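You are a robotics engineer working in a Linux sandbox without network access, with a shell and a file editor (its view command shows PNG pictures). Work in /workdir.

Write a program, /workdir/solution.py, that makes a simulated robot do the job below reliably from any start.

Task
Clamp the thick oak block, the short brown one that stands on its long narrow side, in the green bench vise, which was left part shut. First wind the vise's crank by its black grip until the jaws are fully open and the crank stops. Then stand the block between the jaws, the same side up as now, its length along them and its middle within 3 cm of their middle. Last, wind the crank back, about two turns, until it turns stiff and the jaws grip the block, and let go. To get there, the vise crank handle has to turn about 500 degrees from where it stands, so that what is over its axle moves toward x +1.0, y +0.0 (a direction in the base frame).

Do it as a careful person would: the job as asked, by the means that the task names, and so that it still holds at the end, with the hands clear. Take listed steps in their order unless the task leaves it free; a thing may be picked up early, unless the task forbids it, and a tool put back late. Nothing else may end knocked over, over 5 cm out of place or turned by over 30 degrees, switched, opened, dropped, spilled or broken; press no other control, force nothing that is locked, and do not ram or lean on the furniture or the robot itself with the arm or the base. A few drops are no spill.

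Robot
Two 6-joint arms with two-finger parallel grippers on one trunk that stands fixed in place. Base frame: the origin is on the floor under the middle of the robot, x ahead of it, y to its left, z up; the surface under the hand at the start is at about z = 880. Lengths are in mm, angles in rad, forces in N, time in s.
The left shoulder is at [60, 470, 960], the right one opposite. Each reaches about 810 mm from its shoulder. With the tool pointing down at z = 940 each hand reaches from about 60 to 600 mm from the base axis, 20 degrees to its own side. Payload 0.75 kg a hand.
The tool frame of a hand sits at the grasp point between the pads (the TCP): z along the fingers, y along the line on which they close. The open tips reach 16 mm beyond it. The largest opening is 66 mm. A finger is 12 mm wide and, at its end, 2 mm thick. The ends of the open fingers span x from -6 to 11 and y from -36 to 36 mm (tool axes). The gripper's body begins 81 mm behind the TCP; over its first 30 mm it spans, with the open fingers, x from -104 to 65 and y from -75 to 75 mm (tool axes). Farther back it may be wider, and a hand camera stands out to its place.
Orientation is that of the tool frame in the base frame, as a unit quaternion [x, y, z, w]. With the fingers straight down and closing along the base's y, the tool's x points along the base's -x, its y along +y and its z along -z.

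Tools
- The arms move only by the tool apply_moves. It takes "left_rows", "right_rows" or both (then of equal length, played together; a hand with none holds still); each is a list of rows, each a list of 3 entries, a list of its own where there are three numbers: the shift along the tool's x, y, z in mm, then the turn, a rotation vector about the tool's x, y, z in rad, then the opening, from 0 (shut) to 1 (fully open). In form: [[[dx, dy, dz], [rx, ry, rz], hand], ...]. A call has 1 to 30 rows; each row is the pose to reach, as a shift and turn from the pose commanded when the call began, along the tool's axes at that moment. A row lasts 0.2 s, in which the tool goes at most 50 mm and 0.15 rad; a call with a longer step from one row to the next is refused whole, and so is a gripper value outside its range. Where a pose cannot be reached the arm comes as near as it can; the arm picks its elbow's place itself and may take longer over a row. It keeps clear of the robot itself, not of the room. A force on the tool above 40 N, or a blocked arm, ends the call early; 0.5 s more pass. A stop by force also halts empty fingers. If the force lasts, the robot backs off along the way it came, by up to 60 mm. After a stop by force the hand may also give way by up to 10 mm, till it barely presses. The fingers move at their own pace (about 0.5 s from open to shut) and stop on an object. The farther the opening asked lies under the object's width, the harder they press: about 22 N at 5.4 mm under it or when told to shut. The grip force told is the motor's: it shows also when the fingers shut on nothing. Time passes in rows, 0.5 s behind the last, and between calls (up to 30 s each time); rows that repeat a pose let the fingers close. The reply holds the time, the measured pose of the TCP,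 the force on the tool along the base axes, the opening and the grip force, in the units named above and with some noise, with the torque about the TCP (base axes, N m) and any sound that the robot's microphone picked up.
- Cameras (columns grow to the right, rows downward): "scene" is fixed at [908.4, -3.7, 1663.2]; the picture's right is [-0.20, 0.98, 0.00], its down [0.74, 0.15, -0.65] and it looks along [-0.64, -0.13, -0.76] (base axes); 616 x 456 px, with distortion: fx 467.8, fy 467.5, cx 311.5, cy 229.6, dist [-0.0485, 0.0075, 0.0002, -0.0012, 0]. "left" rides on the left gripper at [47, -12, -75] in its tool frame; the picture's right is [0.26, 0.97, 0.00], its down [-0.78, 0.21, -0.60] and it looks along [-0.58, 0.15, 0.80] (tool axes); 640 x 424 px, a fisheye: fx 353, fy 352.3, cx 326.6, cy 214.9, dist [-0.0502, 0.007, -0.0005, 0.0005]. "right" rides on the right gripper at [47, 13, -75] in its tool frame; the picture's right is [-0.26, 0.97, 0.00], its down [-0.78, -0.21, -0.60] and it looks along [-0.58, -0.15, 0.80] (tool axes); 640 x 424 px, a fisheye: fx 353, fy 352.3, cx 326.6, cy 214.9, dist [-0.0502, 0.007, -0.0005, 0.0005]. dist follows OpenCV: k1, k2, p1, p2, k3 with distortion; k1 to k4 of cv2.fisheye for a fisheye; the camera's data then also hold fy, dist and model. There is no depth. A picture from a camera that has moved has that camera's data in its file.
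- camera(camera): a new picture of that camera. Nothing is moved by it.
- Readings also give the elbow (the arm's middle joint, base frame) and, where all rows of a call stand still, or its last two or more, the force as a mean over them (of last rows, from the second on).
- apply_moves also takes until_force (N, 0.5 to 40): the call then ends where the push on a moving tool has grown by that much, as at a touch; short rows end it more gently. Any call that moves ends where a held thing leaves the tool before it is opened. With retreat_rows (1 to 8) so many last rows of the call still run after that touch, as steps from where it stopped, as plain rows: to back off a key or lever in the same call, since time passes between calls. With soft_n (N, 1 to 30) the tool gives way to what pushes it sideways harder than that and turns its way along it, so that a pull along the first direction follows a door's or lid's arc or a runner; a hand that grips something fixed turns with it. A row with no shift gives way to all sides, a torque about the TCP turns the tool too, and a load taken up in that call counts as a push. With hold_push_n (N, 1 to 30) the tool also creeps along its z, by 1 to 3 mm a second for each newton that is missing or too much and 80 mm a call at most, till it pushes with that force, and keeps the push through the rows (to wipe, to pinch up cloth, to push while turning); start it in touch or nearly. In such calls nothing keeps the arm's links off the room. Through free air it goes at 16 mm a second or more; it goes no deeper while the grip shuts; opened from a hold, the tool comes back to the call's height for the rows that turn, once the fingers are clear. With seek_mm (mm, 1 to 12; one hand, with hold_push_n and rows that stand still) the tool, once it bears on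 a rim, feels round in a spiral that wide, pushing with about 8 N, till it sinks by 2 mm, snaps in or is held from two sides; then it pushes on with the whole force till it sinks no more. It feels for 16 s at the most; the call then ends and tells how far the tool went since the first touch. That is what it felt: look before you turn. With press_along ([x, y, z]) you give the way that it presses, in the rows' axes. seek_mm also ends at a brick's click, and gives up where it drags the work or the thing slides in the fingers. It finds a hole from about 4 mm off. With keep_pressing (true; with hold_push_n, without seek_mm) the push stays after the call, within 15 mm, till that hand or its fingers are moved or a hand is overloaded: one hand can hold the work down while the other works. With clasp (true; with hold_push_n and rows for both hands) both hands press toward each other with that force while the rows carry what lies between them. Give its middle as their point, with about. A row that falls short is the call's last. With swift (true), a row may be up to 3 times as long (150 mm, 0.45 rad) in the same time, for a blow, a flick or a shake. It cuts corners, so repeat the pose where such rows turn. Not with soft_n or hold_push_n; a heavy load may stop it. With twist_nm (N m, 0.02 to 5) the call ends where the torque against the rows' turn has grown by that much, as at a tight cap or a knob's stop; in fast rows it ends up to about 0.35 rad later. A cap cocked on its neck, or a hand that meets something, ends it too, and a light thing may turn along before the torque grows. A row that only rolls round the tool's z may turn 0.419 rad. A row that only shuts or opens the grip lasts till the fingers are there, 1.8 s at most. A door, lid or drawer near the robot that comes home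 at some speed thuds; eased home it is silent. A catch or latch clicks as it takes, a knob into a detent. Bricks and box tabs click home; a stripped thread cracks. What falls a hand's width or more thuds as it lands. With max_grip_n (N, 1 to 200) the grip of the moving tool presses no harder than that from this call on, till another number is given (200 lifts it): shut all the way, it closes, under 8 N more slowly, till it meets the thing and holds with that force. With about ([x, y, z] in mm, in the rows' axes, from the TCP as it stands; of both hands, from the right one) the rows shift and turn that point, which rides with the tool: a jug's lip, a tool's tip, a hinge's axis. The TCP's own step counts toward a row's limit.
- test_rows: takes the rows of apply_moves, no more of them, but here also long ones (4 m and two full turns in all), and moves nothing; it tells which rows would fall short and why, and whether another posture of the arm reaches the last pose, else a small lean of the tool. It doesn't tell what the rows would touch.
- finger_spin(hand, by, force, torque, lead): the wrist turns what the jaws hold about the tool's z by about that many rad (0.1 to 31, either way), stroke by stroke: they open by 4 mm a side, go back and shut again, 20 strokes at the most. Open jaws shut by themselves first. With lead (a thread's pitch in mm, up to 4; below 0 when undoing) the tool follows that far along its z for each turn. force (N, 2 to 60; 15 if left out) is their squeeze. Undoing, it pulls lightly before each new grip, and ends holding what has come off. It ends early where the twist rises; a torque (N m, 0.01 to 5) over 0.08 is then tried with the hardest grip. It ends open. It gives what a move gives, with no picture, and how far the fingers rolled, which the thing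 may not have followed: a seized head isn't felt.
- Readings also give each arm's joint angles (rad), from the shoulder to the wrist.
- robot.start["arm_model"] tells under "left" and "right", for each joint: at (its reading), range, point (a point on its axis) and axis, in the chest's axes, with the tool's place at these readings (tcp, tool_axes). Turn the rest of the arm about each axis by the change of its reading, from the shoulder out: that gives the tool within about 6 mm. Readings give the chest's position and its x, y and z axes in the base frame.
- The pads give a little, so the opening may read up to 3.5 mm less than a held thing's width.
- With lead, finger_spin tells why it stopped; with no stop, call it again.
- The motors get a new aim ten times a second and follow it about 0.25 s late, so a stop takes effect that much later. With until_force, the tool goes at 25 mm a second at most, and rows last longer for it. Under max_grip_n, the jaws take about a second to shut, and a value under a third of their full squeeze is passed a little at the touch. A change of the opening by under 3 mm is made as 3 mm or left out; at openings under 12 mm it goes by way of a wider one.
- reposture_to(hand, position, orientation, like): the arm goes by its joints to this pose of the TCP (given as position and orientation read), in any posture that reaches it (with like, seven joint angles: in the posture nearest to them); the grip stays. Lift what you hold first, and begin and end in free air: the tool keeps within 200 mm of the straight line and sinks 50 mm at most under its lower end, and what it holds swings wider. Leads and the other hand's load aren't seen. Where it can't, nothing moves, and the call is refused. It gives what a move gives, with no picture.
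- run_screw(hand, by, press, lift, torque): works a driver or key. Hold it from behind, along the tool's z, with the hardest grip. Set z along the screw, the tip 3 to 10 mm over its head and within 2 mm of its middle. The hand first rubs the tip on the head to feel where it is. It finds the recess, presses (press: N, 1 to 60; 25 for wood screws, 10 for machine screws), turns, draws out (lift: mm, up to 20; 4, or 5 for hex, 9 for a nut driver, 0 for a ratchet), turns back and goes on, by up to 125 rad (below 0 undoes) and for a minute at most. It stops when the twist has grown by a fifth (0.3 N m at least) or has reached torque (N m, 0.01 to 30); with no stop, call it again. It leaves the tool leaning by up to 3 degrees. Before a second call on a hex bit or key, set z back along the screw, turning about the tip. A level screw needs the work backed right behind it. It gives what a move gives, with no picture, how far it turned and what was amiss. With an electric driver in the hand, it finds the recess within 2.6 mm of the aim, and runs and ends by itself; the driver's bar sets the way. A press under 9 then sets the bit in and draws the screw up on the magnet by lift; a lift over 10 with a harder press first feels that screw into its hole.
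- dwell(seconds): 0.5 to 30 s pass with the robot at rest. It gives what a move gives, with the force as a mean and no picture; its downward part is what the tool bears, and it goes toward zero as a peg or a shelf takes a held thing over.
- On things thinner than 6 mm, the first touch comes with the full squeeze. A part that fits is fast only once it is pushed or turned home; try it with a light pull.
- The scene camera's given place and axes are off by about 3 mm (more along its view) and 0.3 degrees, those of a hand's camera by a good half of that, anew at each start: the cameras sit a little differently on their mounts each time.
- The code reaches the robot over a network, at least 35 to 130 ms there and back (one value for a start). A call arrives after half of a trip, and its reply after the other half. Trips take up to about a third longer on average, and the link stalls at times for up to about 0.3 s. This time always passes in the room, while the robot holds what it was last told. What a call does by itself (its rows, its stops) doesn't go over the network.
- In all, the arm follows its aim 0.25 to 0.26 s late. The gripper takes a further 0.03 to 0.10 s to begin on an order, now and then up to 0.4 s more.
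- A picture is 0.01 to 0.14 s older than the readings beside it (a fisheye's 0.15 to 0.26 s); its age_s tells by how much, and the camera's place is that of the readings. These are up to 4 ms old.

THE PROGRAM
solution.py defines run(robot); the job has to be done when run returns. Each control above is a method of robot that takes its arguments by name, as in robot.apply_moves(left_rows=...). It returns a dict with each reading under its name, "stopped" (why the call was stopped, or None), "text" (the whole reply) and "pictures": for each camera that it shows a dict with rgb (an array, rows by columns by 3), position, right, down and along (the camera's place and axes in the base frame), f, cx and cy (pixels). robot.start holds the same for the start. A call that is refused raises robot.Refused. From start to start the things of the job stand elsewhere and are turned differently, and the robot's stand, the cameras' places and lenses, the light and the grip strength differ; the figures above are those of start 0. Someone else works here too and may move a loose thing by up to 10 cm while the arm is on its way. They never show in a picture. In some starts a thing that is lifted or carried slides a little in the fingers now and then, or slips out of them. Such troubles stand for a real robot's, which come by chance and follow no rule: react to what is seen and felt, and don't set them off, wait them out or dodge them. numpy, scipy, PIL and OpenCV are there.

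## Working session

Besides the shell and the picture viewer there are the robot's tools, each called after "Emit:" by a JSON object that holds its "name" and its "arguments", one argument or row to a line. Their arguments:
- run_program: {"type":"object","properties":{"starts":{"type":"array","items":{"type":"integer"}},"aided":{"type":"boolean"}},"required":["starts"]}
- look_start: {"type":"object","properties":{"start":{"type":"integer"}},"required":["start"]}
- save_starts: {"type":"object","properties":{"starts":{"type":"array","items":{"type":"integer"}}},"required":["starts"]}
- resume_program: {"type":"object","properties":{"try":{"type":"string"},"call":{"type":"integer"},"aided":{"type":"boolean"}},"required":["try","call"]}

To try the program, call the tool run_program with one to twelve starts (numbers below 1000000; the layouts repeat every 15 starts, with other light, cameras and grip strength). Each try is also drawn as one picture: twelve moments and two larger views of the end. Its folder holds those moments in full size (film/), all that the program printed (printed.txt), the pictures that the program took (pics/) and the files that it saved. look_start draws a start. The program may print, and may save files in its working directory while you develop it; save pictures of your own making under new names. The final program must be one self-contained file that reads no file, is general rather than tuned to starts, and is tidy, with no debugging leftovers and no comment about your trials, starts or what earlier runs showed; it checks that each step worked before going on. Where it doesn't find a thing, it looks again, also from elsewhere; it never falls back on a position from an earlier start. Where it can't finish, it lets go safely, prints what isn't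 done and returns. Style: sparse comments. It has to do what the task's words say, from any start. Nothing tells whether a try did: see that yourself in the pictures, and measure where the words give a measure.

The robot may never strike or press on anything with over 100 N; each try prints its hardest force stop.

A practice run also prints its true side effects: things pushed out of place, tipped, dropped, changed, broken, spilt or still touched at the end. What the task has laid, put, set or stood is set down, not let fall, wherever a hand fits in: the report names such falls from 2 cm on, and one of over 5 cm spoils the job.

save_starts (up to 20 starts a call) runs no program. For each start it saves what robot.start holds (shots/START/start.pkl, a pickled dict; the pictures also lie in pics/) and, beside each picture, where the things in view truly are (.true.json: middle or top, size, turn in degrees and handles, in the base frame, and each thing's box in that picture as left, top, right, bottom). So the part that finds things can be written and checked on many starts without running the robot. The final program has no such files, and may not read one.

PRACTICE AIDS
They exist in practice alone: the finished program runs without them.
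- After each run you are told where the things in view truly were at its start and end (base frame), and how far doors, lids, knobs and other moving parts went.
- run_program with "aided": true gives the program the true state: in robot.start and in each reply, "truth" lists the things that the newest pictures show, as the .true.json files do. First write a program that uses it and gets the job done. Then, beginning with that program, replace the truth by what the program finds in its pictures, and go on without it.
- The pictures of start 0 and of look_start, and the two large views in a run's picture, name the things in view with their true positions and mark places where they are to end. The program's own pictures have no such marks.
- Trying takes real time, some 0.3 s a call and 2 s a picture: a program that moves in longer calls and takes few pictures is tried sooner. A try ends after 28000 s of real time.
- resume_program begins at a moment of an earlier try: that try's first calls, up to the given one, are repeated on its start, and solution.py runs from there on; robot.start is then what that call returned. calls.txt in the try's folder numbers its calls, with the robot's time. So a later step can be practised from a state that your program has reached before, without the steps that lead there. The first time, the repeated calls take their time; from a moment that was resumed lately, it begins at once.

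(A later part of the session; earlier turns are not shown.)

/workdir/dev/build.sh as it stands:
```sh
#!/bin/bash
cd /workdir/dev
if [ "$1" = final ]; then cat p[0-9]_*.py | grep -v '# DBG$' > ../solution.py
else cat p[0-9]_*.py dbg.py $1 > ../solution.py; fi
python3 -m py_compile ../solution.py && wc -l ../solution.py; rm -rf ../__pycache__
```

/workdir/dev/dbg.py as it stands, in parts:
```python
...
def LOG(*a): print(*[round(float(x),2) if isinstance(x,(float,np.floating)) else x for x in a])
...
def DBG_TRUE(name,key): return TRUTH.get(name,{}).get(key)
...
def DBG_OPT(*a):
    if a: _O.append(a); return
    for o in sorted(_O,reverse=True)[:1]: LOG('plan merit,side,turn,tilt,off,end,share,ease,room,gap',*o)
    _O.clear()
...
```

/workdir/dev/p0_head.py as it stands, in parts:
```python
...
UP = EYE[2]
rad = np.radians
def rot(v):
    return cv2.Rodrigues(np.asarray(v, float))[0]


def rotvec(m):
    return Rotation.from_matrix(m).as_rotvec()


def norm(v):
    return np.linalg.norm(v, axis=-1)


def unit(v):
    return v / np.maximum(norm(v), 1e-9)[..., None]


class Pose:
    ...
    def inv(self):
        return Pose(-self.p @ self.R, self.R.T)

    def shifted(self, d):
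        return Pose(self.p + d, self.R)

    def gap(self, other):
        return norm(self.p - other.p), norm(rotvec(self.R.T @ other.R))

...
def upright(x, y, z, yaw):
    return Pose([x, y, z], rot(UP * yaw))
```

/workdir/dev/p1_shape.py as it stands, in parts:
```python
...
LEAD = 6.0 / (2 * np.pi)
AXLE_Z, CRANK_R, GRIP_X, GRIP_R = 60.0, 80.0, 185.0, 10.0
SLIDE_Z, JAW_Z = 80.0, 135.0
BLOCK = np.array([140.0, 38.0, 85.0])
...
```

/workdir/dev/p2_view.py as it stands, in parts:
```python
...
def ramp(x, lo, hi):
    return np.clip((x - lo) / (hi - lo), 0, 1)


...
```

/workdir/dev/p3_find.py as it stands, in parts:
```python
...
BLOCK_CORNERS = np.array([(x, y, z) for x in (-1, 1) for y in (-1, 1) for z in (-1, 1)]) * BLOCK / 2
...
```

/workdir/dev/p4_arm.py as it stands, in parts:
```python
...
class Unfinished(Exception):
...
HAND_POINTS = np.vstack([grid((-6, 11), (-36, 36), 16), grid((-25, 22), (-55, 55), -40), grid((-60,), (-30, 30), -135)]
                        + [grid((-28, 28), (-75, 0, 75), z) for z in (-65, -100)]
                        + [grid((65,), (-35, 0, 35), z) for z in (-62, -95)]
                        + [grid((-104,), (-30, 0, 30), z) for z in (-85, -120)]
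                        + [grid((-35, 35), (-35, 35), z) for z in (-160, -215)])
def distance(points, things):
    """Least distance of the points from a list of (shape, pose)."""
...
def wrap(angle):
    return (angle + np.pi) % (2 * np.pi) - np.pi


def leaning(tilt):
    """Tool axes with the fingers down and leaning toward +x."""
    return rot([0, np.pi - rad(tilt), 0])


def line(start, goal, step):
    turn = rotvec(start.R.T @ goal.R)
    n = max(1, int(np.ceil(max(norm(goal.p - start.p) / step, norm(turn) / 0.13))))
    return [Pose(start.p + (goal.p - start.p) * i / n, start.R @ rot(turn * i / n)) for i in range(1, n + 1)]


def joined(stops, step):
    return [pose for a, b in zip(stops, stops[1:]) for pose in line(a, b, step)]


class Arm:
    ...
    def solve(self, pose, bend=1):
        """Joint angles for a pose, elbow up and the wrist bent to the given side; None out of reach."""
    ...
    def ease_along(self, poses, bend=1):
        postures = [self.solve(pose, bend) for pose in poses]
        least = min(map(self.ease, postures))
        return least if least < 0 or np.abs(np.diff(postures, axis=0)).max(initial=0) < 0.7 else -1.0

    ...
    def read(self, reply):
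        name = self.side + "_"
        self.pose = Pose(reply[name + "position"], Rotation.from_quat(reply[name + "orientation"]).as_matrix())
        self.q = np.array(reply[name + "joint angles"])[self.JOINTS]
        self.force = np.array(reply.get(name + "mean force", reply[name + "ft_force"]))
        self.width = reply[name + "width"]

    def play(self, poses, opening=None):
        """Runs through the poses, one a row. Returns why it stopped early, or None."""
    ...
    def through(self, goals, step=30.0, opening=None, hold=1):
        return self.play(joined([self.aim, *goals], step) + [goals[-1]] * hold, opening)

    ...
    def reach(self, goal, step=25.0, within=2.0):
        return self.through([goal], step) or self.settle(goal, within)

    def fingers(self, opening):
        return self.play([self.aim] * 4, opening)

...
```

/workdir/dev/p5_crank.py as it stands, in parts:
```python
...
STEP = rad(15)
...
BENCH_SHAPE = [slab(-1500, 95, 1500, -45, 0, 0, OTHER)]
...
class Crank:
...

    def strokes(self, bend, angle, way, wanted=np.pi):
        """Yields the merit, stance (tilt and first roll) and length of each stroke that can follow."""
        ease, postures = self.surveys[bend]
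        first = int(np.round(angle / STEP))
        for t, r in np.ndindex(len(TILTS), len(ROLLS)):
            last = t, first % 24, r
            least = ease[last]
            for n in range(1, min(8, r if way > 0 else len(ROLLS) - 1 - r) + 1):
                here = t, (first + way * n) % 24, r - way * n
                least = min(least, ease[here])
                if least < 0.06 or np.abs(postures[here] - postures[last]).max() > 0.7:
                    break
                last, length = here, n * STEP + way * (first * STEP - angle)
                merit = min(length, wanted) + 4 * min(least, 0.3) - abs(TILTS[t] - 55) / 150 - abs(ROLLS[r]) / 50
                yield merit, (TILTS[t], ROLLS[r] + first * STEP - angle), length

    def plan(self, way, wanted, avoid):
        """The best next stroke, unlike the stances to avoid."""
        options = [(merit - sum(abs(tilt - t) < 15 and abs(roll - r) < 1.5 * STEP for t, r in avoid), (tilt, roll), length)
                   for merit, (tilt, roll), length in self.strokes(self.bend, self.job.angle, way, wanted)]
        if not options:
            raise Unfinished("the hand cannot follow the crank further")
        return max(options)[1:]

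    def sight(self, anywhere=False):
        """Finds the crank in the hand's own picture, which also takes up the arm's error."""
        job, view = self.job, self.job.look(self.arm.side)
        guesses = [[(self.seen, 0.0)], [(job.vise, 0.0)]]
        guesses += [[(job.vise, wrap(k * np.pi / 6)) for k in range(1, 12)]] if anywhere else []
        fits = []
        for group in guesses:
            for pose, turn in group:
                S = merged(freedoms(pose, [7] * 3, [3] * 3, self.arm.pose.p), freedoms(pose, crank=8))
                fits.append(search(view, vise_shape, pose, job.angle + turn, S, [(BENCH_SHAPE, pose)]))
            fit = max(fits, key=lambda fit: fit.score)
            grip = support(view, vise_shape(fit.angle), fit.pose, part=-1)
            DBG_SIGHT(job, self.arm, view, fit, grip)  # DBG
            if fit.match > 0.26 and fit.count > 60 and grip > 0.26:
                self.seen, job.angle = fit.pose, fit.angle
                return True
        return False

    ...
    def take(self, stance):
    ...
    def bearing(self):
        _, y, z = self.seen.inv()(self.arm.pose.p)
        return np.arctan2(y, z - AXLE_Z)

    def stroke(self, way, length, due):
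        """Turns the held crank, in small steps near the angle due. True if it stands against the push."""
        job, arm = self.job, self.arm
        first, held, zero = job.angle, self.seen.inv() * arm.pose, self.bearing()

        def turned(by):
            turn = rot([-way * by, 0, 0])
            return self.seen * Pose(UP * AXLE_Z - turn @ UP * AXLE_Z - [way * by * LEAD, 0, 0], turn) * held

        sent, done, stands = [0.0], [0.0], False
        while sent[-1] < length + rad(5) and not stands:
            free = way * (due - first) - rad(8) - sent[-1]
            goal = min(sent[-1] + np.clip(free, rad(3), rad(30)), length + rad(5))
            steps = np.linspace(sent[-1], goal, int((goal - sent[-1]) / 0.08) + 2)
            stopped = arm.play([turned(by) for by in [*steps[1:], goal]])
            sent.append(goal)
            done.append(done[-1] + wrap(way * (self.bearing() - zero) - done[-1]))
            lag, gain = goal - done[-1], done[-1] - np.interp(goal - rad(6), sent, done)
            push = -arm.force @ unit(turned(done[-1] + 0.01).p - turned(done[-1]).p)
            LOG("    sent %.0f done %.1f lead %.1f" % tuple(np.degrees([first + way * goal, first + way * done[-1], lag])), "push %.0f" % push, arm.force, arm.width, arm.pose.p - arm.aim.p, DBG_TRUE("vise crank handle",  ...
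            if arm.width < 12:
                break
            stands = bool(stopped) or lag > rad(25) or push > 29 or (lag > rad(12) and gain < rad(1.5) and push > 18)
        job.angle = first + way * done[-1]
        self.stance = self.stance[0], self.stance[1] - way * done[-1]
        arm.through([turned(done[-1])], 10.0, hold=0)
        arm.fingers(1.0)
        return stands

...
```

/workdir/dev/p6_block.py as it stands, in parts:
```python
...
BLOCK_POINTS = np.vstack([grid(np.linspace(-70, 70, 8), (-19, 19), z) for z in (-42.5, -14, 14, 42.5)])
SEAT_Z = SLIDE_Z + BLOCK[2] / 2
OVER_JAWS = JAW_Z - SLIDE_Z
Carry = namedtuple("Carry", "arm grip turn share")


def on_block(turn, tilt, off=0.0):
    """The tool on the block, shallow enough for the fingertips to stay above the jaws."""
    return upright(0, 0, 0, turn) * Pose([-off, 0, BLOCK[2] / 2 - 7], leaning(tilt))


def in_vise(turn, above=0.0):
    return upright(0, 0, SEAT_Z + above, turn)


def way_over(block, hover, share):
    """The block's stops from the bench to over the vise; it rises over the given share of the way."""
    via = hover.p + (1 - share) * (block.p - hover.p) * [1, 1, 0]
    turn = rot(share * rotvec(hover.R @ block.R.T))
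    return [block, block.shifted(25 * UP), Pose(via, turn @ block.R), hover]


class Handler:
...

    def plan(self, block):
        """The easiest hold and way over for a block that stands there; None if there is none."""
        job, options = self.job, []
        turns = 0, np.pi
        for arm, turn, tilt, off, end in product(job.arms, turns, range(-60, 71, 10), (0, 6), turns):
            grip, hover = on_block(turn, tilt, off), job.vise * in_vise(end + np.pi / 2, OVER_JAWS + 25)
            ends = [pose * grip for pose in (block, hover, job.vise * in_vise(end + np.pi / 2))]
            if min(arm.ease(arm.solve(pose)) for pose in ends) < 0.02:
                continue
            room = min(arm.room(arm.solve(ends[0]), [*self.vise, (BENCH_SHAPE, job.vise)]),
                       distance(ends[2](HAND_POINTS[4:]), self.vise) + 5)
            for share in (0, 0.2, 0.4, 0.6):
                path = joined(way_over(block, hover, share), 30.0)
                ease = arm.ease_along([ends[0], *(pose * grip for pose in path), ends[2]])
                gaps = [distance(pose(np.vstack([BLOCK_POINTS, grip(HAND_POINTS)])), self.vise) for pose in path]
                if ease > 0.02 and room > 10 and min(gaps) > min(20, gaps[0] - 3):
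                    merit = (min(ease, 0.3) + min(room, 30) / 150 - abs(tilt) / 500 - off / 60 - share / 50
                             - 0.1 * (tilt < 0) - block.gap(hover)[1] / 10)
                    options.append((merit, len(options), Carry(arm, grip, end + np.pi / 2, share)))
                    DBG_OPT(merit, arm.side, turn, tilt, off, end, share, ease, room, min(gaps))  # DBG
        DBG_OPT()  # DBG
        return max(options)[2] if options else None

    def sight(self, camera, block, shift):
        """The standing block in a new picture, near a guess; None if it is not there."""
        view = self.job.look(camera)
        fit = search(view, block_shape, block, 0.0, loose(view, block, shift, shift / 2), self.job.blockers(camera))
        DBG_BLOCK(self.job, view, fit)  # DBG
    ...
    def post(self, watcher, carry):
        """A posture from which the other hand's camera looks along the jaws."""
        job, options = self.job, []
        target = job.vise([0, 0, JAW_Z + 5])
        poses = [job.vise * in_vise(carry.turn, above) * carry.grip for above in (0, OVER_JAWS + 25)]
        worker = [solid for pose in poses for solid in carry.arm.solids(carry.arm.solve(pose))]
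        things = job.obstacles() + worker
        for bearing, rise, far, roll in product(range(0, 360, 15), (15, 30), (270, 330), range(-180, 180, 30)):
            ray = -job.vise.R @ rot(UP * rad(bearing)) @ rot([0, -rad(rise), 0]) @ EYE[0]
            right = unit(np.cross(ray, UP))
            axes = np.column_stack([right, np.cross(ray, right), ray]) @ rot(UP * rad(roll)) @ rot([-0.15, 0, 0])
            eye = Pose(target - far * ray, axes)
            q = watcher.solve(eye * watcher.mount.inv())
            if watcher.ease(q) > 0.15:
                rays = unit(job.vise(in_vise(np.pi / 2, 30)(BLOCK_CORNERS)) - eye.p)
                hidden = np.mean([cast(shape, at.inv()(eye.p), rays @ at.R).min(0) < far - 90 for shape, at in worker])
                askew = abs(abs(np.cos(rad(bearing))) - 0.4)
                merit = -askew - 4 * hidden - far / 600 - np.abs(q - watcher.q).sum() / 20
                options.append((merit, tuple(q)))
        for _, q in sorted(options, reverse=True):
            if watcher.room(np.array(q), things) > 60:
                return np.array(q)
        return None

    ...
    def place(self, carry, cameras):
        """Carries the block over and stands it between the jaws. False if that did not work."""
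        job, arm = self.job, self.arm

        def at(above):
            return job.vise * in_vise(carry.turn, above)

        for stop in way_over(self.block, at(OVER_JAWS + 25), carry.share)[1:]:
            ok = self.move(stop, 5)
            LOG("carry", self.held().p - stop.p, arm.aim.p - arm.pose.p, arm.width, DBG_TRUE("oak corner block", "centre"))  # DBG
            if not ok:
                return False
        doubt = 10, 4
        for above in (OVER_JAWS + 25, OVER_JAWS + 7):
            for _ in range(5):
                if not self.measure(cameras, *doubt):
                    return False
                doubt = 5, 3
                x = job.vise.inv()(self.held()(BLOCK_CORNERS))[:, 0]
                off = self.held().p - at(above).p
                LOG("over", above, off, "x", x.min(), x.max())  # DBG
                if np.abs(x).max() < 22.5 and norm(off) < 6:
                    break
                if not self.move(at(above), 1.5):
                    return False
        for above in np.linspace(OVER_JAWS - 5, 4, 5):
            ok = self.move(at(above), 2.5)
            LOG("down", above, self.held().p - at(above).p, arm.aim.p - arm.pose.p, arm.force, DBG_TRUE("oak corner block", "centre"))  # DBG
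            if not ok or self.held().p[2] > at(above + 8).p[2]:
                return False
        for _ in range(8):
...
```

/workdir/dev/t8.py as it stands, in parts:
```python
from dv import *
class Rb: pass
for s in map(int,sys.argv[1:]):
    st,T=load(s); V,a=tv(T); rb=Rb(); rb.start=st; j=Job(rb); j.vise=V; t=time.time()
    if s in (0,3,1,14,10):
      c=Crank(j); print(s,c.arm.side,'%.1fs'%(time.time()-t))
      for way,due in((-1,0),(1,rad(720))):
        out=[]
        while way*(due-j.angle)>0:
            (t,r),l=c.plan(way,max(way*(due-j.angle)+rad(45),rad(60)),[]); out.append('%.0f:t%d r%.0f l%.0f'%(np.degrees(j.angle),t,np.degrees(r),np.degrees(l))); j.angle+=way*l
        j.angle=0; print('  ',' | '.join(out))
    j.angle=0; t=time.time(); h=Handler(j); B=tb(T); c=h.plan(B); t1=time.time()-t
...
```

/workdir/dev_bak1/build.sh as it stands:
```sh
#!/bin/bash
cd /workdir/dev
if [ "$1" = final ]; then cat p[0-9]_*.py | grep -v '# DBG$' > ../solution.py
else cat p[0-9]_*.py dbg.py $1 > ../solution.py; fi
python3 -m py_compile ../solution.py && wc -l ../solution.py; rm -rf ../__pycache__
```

```bash
cd /workdir/dev; python3 - <<'EOF'
s=open('p6_block.py').read()
s=s.replace('''Carry = namedtuple("Carry", "arm grip turn share")''','''HOVER = OVER_JAWS + 25
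Carry = namedtuple("Carry", "arm grip turn lean share")''')
s=s.replace('''def on_block(turn, tilt, off=0.0):''','''def on_block(turn, tilt):''').replace("Pose([-off, 0, BLOCK[2] / 2 - 7], leaning(tilt))","Pose(UP * (BLOCK[2] / 2 - 7), leaning(tilt))")
s=s.replace('''def in_vise(turn, above=0.0):
    return upright(0, 0, SEAT_Z + above, turn)
''','''def in_vise(turn, lean=0.0, above=0.0):
    """The block over its seat. Higher up it may lean toward the arm, which gains reach."""
    foot = Pose(UP * (SLIDE_Z + above), rot([0, rad(lean) * ramp(above, 25, OVER_JAWS + 10), 0]))
    return foot * upright(0, 0, BLOCK[2] / 2, turn)
''')
a=s.index("    def plan"); b=s.index("    def sight")
s=s[:a]+'''    def plan(self, block):
        """The easiest hold and way over for a block that stands there; None if there is none."""
        job, holds = self.job, []
        for arm, side, tilt, turn, lean in product(job.arms, (0, np.pi), range(-60, 71, 5), (np.pi / 2, -np.pi / 2),
                                                   (0, 4, -4, 8, -8)):
            grip, hover = on_block(side, tilt), job.vise * in_vise(turn, lean, HOVER)
            ends = [pose * grip for pose in (block, hover.shifted(SAG), job.vise * in_vise(turn))]
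            ease = min(arm.ease(arm.solve(pose)) for pose in ends)
            if ease > 0.02:
                room = min(arm.room(arm.solve(ends[0]), [*self.vise, (BENCH_SHAPE, job.vise)]),
                           distance(ends[2](HAND_POINTS[4:]), self.vise) + 5)
                cost = abs(tilt) / 500 + 0.1 * (tilt < 0) + abs(lean) / 200 + block.gap(hover)[1] / 10
                if room > 10:
                    holds.append((min(room, 30) / 150 - cost, ease, Carry(arm, grip, turn, lean, 0), ends))
        options = []
        for merit, _, carry, ends in sorted(holds, key=lambda hold: -hold[0] - min(hold[1], 0.3))[:25]:
            for share in (0, 0.2, 0.4, 0.6):
                path = joined(way_over(block, job.vise * in_vise(carry.turn, carry.lean, HOVER), share), 30.0)
                ease = carry.arm.ease_along([ends[0], *(pose.shifted(SAG) * carry.grip for pose in path), ends[2]])
                gaps = [distance(pose(np.vstack([BLOCK_POINTS, carry.grip(HAND_POINTS)])), self.vise) for pose in path]
                if ease > 0.02 and min(gaps) > min(20, gaps[0] - 3):
                    options.append((merit + min(ease, 0.3) - share / 50, carry._replace(share=share)))
                    DBG_OPT(options[-1][0], carry.arm.side, np.degrees(np.arccos(-carry.grip.R[2, 2])), carry.turn, carry.lean, share, ease, min(gaps))  # DBG
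        DBG_OPT()  # DBG
        return max(options, key=lambda option: option[0])[1] if options else None

'''+s[b:]
s=s.replace("HOVER = OVER_JAWS + 25\n","HOVER = OVER_JAWS + 25\nSAG = 18 * UP\n")
s=s.replace("in_vise(carry.turn, above) * carry.grip for above in (0, OVER_JAWS + 25)","in_vise(carry.turn, carry.lean, above) * carry.grip for above in (0, HOVER)")
s=s.replace("in_vise(np.pi / 2, 30)","in_vise(np.pi / 2, 0, 30)").replace("in_vise(carry.turn, above)","in_vise(carry.turn, carry.lean, above)").replace("at(OVER_JAWS + 25)","at(HOVER)").replace("in (OVER_JAWS + 25, OVER","in (HOVER, OVER")
s=s.replace('''                x = job.vise.inv()(self.held()(BLOCK_CORNERS))[:, 0]
                off = self.held().p - at(above).p
                LOG("over", above, off, "x", x.min(), x.max())  # DBG
                if np.abs(x).max() < 22.5 and norm(off) < 6:
''','''                off = (self.held()(BLOCK_CORNERS) - at(above)(BLOCK_CORNERS)) @ job.vise.R
                LOG("over", above, np.abs(off).max(0))  # DBG
                if (np.abs(off) < [3, 7, 6]).all():
''')
open('p6_block.py','w').write(s)

s=open('p5_crank.py').read()
a=s.index("    def plan"); b=s.index("    def sight")
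s=s[:a]+'''    def plan(self, way, wanted, avoid, firm):
        """The best next stroke, unlike the stances to avoid. For a firm push a pad stands square to it."""
        options = []
        for merit, (tilt, roll), length in self.strokes(self.bend, self.job.angle, way, wanted):
            merit -= sum(abs(tilt - t) < 15 and abs(roll - r) < 1.5 * STEP for t, r in avoid)
            options.append((merit - 3 * firm * np.sin(roll + self.job.angle) ** 2, (tilt, roll), length))
        if not options:
            raise Unfinished("the hand cannot follow the crank further")
        return max(options)[1:]

'''+s[b:]
a=s.index("    def stroke(")
s=s[:a]+'''    def stroke(self, way, length, firm):
        """Turns the held crank and lets go. A firm stroke feels its way; True if the crank then stands."""
        job, arm = self.job, self.arm
        first, held, zero = job.angle, self.seen.inv() * arm.pose, self.bearing()

        def turned(by):
            turn = rot([-way * by, 0, 0])
            return self.seen * Pose(UP * AXLE_Z - turn @ UP * AXLE_Z - [way * by * LEAD, 0, 0], turn) * held

        def ahead(by):
            return unit(turned(by + 0.01).p - turned(by).p)

        sent, done, lags, stands = 0.0, 0.0, [], False
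        while (done if firm else sent) < length and not stands:
            start, sent = sent, sent + rad(3) if firm else min(sent + rad(40), length)
            if firm:
                near = min(sent, done + rad(6))
                poses = line(arm.aim, turned(near).shifted(ahead(done) * CRANK_R * (sent - near)), 10.0)
            else:
                poses = [turned(by) for by in np.linspace(start, sent, int((sent - start) / 0.08) + 2)[1:]]
            stopped = arm.play(poses + poses[-1:])
            done += wrap(way * (self.bearing() - zero) - done)
            lags.append(np.degrees(sent - done))
            push = -arm.force @ ahead(done)
            LOG("    sent %.0f done %.1f lead %.1f" % tuple(np.degrees([first + way * sent, first + way * done, sent - done])), "push %.0f" % push, arm.force, arm.width, arm.pose.p - arm.aim.p, DBG_TRUE("vise crank handle", "now"))  # DBG
            stiff = firm and (push > 30 or (len(lags) > 5 and lags[-1] > min(lags[3:]) + 8 and push > 20))
            stands = bool(stopped) or stiff or lags[-1] > 28
            if arm.width < 12:
                break
        job.angle = first + way * done
        self.stance = self.stance[0], self.stance[1] - way * done
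        arm.through([turned(done)], 10.0, hold=0)
        arm.fingers(1.0)
        return stands

    def wind(self, way, due, beyond):
        """Winds until the crank stands against the hand, as it should near the angle due."""
        job, avoid = self.job, []
        for _ in range(40):
            left = way * (due - job.angle)
            if left < -beyond or len(avoid) > 5:
                break
            firm = left < rad(45)
            stance, length = self.plan(way, max(left, 0) + rad(50) if firm else left - rad(20), avoid, firm)
            if not self.take(stance):
                avoid.append(stance)
            elif not self.stroke(way, length if firm else min(length, left - rad(20)), firm):
                avoid = []
            elif firm and self.sight() and way * (due - job.angle) < rad(10):
                return True
            else:
                avoid.append(stance)
        return False


'''
open('p5_crank.py','w').write(s)
s=open('dbg.py').read().replace("side,turn,tilt,off,end,share,ease,room,gap","side,tilt,turn,lean,share,ease,gap"); open('dbg.py','w').write(s)
s=open('t8.py').read()
s=s.replace("(t,r),l=c.plan(way,max(way*(due-j.angle)+rad(45),rad(60)),[]);","left=way*(due-j.angle); firm=left<rad(45); (t,r),l=c.plan(way,left+rad(50) if firm else left-rad(20),[],firm); l=l if firm else min(l,left-rad(20));")
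open('t8.py','w').write(s)
EOF
export OMP_NUM_THREADS=1; python3 t8.py 0 1 3 4 11 > a.txt & python3 t8.py 10 14 2 13 8 > b.txt; wait; cat a.txt b.txt; ./build.sh
```

```text
crank arm left {1: np.float64(3.0223151822292738), -1: np.float64(3.16821516361328)}
0 left 2.5s
   500:t60 r-5 l125 | 375:t80 r-15 l120 | 255:t60 r-30 l120 | 135:t60 r0 l115 | 20:t60 r-20 l80
   0:t60 r120 l120 | 120:t60 r105 l120 | 240:t80 r105 l120 | 360:t60 r120 l120 | 480:t60 r105 l120 | 600:t80 r90 l100 | 700:t60 r20 l35
plan merit,side,tilt,turn,lean,share,ease,gap 0.44 right 25.0 -1.57 0 0.4 0.39 25.5
0 [ 605.  -222.   922.5] 1.1s 0.3s view [ 543.8 -211.9 1051.3] post (array([184.4, 184.4, 209.9]), array([ 1.3,  0.2,  1.5, -0.3,  0.6,  0.8]))
crank arm left {1: np.float64(1.0855427337192798), -1: np.float64(2.0804880840471065)}
1 left 2.5s
   500:t60 r-5 l125 | 375:t70 r-105 l120 | 255:t50 r-75 l120 | 135:t60 r0 l105 | 30:t50 r-45 l30
   0:t70 r120 l120 | 120:t50 r60 l120 | 240:t70 r30 l120 | 360:t70 r120 l120 | 480:t50 r60 l120 | 600:t60 r0 l100 | 700:t50 r-10 l80
plan merit,side,tilt,turn,lean,share,ease,gap 0.31 left 60.0 -1.57 8 0.4 0.3 24.24
1 [670.  298.  922.5] 1.1s 0.3s view [588.9 202.9 992.2] post (array([-225.4,  225.4,  225.3]), array([ 0.4,  0.4,  1.3,  1.1,  1.5, -0.7]))
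crank arm left {1: np.float64(2.241572373310989), -1: np.float64(2.976545155844047)}
3 left 2.2s
   500:t70 r-35 l125 | 375:t80 r-120 l120 | 255:t70 r-60 l120 | 135:t70 r-30 l115 | 20:t80 r-20 l80
   0:t80 r30 l120 | 120:t70 r30 l120 | 240:t70 r0 l120 | 360:t80 r30 l120 | 480:t70 r30 l120 | 600:t70 r-15 l100 | 700:t80 r20 l110
plan merit,side,tilt,turn,lean,share,ease,gap 0.37 right 5.0 -1.57 0 0 0.27 12.09
3 [ 517.  -362.   922.5] 1.2s 0.2s view [ 503.7 -351.7 1064.2] post (array([130.4, 225.7, 209.9]), array([ 1.4,  0.6,  0.9, -0.7,  0.6,  1.8]))
plan merit,side,tilt,turn,lean,share,ease,gap 0.35 left 45.0 -1.57 8 0.2 0.33 24.24
4 [560.  267.  922.5] 1.1s 0.4s view [ 516.3  208.9 1045.5] post (array([-159.3,  276. ,  225.4]), array([ 0.5,  0.1,  1.7,  1.2,  1.2, -0.7]))
plan merit,side,tilt,turn,lean,share,ease,gap 0.33 left 50.0 -1.57 8 0.4 0.29 24.24
11 [602.  257.  922.5] 1.1s 0.3s view [ 510.3  145.7 1034.8] post (array([-225.4,  225.4,  225.5]), array([ 0.4,  0.4,  1.3,  1.1,  1.5, -0.7]))
crank arm left {1: np.float64(2.885351198155174), -1: np.float64(3.173451151369263)}
10 left 2.5s
   500:t60 r-5 l125 | 375:t80 r-30 l120 | 255:t60 r-30 l120 | 135:t60 r0 l115 | 20:t70 r-20 l80
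   0:t60 r105 l120 | 120:t60 r90 l120 | 240:t80 r90 l120 | 360:t60 r105 l120 | 480:t60 r90 l120 | 600:t80 r75 l100 | 700:t70 r20 l50
plan merit,side,tilt,turn,lean,share,ease,gap 0.4 right 45.0 -1.57 0 0.4 0.37 25.5
10 [ 663.  -176.   922.5] 0.9s 0.3s view [ 529.8 -161.2 1046.6] post (array([159.4, 276. , 225.4]), array([ 1.6,  0.5,  1.1, -1.1,  1.5,  0.1]))
crank arm left {1: np.float64(2.6955750914136996), -1: np.float64(3.1277284357265285)}
14 left 2.5s
   500:t60 r-20 l125 | 375:t70 r-90 l120 | 255:t60 r-45 l120 | 135:t60 r-15 l115 | 20:t80 r-20 l110
   0:t70 r90 l120 | 120:t60 r45 l120 | 240:t70 r0 l120 | 360:t70 r90 l120 | 480:t60 r45 l120 | 600:t60 r0 l100 | 700:t80 r20 l110
1274 ../solution.pyTraceback (most recent call last):
  File "/workdir/dev/t8.py", line 13, in <module>
    w=[a for a in j.arms if a is not c.arm][0]; w.q=w.solve(Pose(w.shoulder + [220, 0, 220], leaning(0))); q=h.viewpoint(c.arm,B,c.grip); p=h.post(w,c)
                                     ^^^^^
AttributeError: 'NoneType' object has no attribute 'arm'
```

```bash
cd /workdir/dev; python3 - <<'EOF'
s=open('p6_block.py').read()
s=s.replace('''    turn = rot(share * rotvec(hover.R @ block.R.T))
    return [block, block.shifted(25 * UP), Pose(via, turn @ block.R), hover]''','''    back = rot((1 - share) * wrap(block.yaw - hover.yaw) * UP)
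    return [block, block.shifted(25 * UP), Pose(via, back @ hover.R), hover]''')
s=s.replace("(0, 4, -4, 8, -8)","(0, 5, -5, 10, -10)")
open('p6_block.py','w').write(s)
s=open('p5_crank.py').read()
s=s.replace("merit = min(length, wanted) + 4","merit = 2 * min(length / wanted, 1) + 4").replace("wanted=np.pi","wanted=8 * STEP")
s=s.replace("max(left, 0) + rad(50) if firm else left - rad(20), avoid","max(left, 0) + rad(40) if firm else min(left - rad(20), 8 * STEP), avoid")
s=s.replace("merit - 3 * firm *","merit - 1.5 * firm *")
open('p5_crank.py','w').write(s)
s=open('t8.py').read()
s=s.replace("left+rad(50) if firm else left-rad(20),","left+rad(40) if firm else min(left-rad(20),8*STEP),")
open('t8.py','w').write(s)
EOF
export OMP_NUM_THREADS=1; python3 t8.py 0 1 3 4 11 > a.txt & python3 t8.py 10 14 2 13 8 > b.txt; wait; cat a.txt b.txt; ./build.sh
```

```text
crank arm left {1: np.float64(2.9279200798360785), -1: np.float64(3.073820061220085)}
0 left 2.5s
   500:t60 r-5 l125 | 375:t80 r-15 l120 | 255:t60 r-30 l120 | 135:t60 r0 l115 | 20:t60 r-20 l80
   0:t60 r120 l120 | 120:t60 r105 l120 | 240:t80 r105 l120 | 360:t60 r120 l120 | 480:t60 r105 l120 | 600:t80 r90 l100 | 700:t70 r50 l65
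plan merit,side,tilt,turn,lean,share,ease,gap 0.44 right 25.0 -1.57 0 0.4 0.39 25.5
0 [ 605.  -222.   922.5] 1.1s 0.3s view [ 543.8 -211.9 1051.3] post (array([184.4, 184.4, 209.9]), array([ 1.3,  0.2,  1.5, -0.3,  0.6,  0.8]))
crank arm left {1: np.float64(1.0501445703218315), -1: np.float64(1.9978923694530606)}
1 left 2.4s
   500:t60 r-5 l110 | 390:t70 r-120 l120 | 270:t50 r-75 l105 | 165:t50 r-0 l105 | 60:t50 r45 l40 | 20:t50 r10 l80
   0:t70 r120 l120 | 120:t50 r60 l120 | 240:t70 r30 l120 | 360:t70 r120 l120 | 480:t50 r60 l120 | 600:t60 r0 l100 | 700:t50 r-10 l65
plan merit,side,tilt,turn,lean,share,ease,gap 0.31 left 60.0 -1.57 5 0.4 0.28 25.16
1 [670.  298.  922.5] 1.1s 0.4s view [588.9 202.9 992.2] post (array([-225.4,  225.4,  225.3]), array([ 0.4,  0.4,  1.3,  1.1,  1.5, -0.7]))
crank arm left {1: np.float64(2.1471772709177936), -1: np.float64(2.882150053450852)}
3 left 2.3s
   500:t70 r-35 l125 | 375:t80 r-120 l120 | 255:t70 r-60 l120 | 135:t70 r-30 l115 | 20:t80 r-20 l65
   0:t80 r30 l120 | 120:t70 r30 l120 | 240:t70 r0 l120 | 360:t80 r30 l120 | 480:t70 r30 l120 | 600:t70 r-15 l100 | 700:t80 r20 l110
plan merit,side,tilt,turn,lean,share,ease,gap 0.37 right 5.0 -1.57 0 0 0.27 12.09
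3 [ 517.  -362.   922.5] 1.2s 0.2s view [ 503.7 -351.7 1064.2] post (array([130.4, 225.7, 209.9]), array([ 1.4,  0.6,  0.9, -0.7,  0.6,  1.8]))
plan merit,side,tilt,turn,lean,share,ease,gap 0.38 left 25.0 -1.57 10 0.2 0.33 23.64
4 [560.  267.  922.5] 1.2s 0.3s view [ 524.   216.6 1051.3] post (array([-184.4,  184.4,  209.9]), array([ 0.5,  0.5,  1.1,  1.1,  1.5, -0.7]))
plan merit,side,tilt,turn,lean,share,ease,gap 0.35 left 35.0 -1.57 10 0.4 0.32 23.64
11 [602.  257.  922.5] 1.1s 0.4s view [ 510.3  145.7 1034.8] post (array([-225.8,  130.5,  209.9]), array([ 0.6,  0.6,  0.9,  0.8,  1.4, -1.5]))
crank arm left {1: np.float64(2.790956095761979), -1: np.float64(3.079056048976068)}
10 left 2.5s
   500:t60 r-5 l125 | 375:t80 r-30 l120 | 255:t60 r-30 l120 | 135:t60 r0 l115 | 20:t60 r-20 l65
   0:t60 r105 l120 | 120:t60 r90 l120 | 240:t80 r90 l120 | 360:t60 r105 l120 | 480:t60 r90 l120 | 600:t80 r75 l100 | 700:t60 r35 l65
plan merit,side,tilt,turn,lean,share,ease,gap 0.4 right 45.0 -1.57 0 0.4 0.37 25.5
10 [ 663.  -176.   922.5] 1.0s 0.3s view [ 529.8 -161.2 1046.6] post (array([159.4, 276. , 225.4]), array([ 1.6,  0.5,  1.1, -1.1,  1.5,  0.1]))
crank arm left {1: np.float64(2.624778764618803), -1: np.float64(3.0333333333333337)}
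14 left 2.5s
   500:t60 r-20 l125 | 375:t70 r-90 l120 | 255:t60 r-45 l120 | 135:t60 r-15 l115 | 20:t80 r-20 l110
   0:t70 r90 l120 | 120:t60 r45 l120 | 240:t70 r0 l120 | 360:t70 r90 l120 | 480:t60 r45 l120 | 600:t60 r0 l100 | 700:t80 r20 l110
plan merit,side,tilt,turn,lean,share,ease,gap 0.19 left 55.0 -1.57 10 0.4 0.18 23.64
14 [668.  282.  922.5] 0.5s 0.3s view [608.6 212.5 989. ] post (array([-225.4,  225.4,  225.5]), array([ 0.4,  0.7,  0.8,  1.1,  1.7, -0.6]))
plan merit,side,tilt,turn,lean,share,ease,gap 0.4 right 50.0 -1.57 0 0.2 0.36 25.5
2 [ 710.  -237.   922.5] 1.2s 0.3s view [ 566.2 -222.7 1034. ] post (array([225.4, 225.4, 225.4]), array([ 1.5,  0.1,  1.5, -0.6,  0.9,  0.7]))
plan merit,side,tilt,turn,lean,share,ease,gap 0.39 right 50.0 -1.57 0 0.4 0.31 25.62
13 [ 714.  -218.   922.5] 1.2s 0.3s view [ 570.7 -204.6 1035. ] post (array([225.4, 225.4, 225.4]), array([ 1.5,  0.1,  1.5, -0.6,  0.9,  0.7]))
plan merit,side,tilt,turn,lean,share,ease,gap 0.44 right 10.0 -1.57 -5 0 0.3 22.05
8 [ 534.  -333.   922.5] 1.2s 0.2s view [ 507.6 -322.8 1062.6] post (array([130.4, 225.9, 209.9]), array([ 1.4,  0.6,  0.9, -0.7,  0.6,  1.8]))
1274 ../solution.py
```

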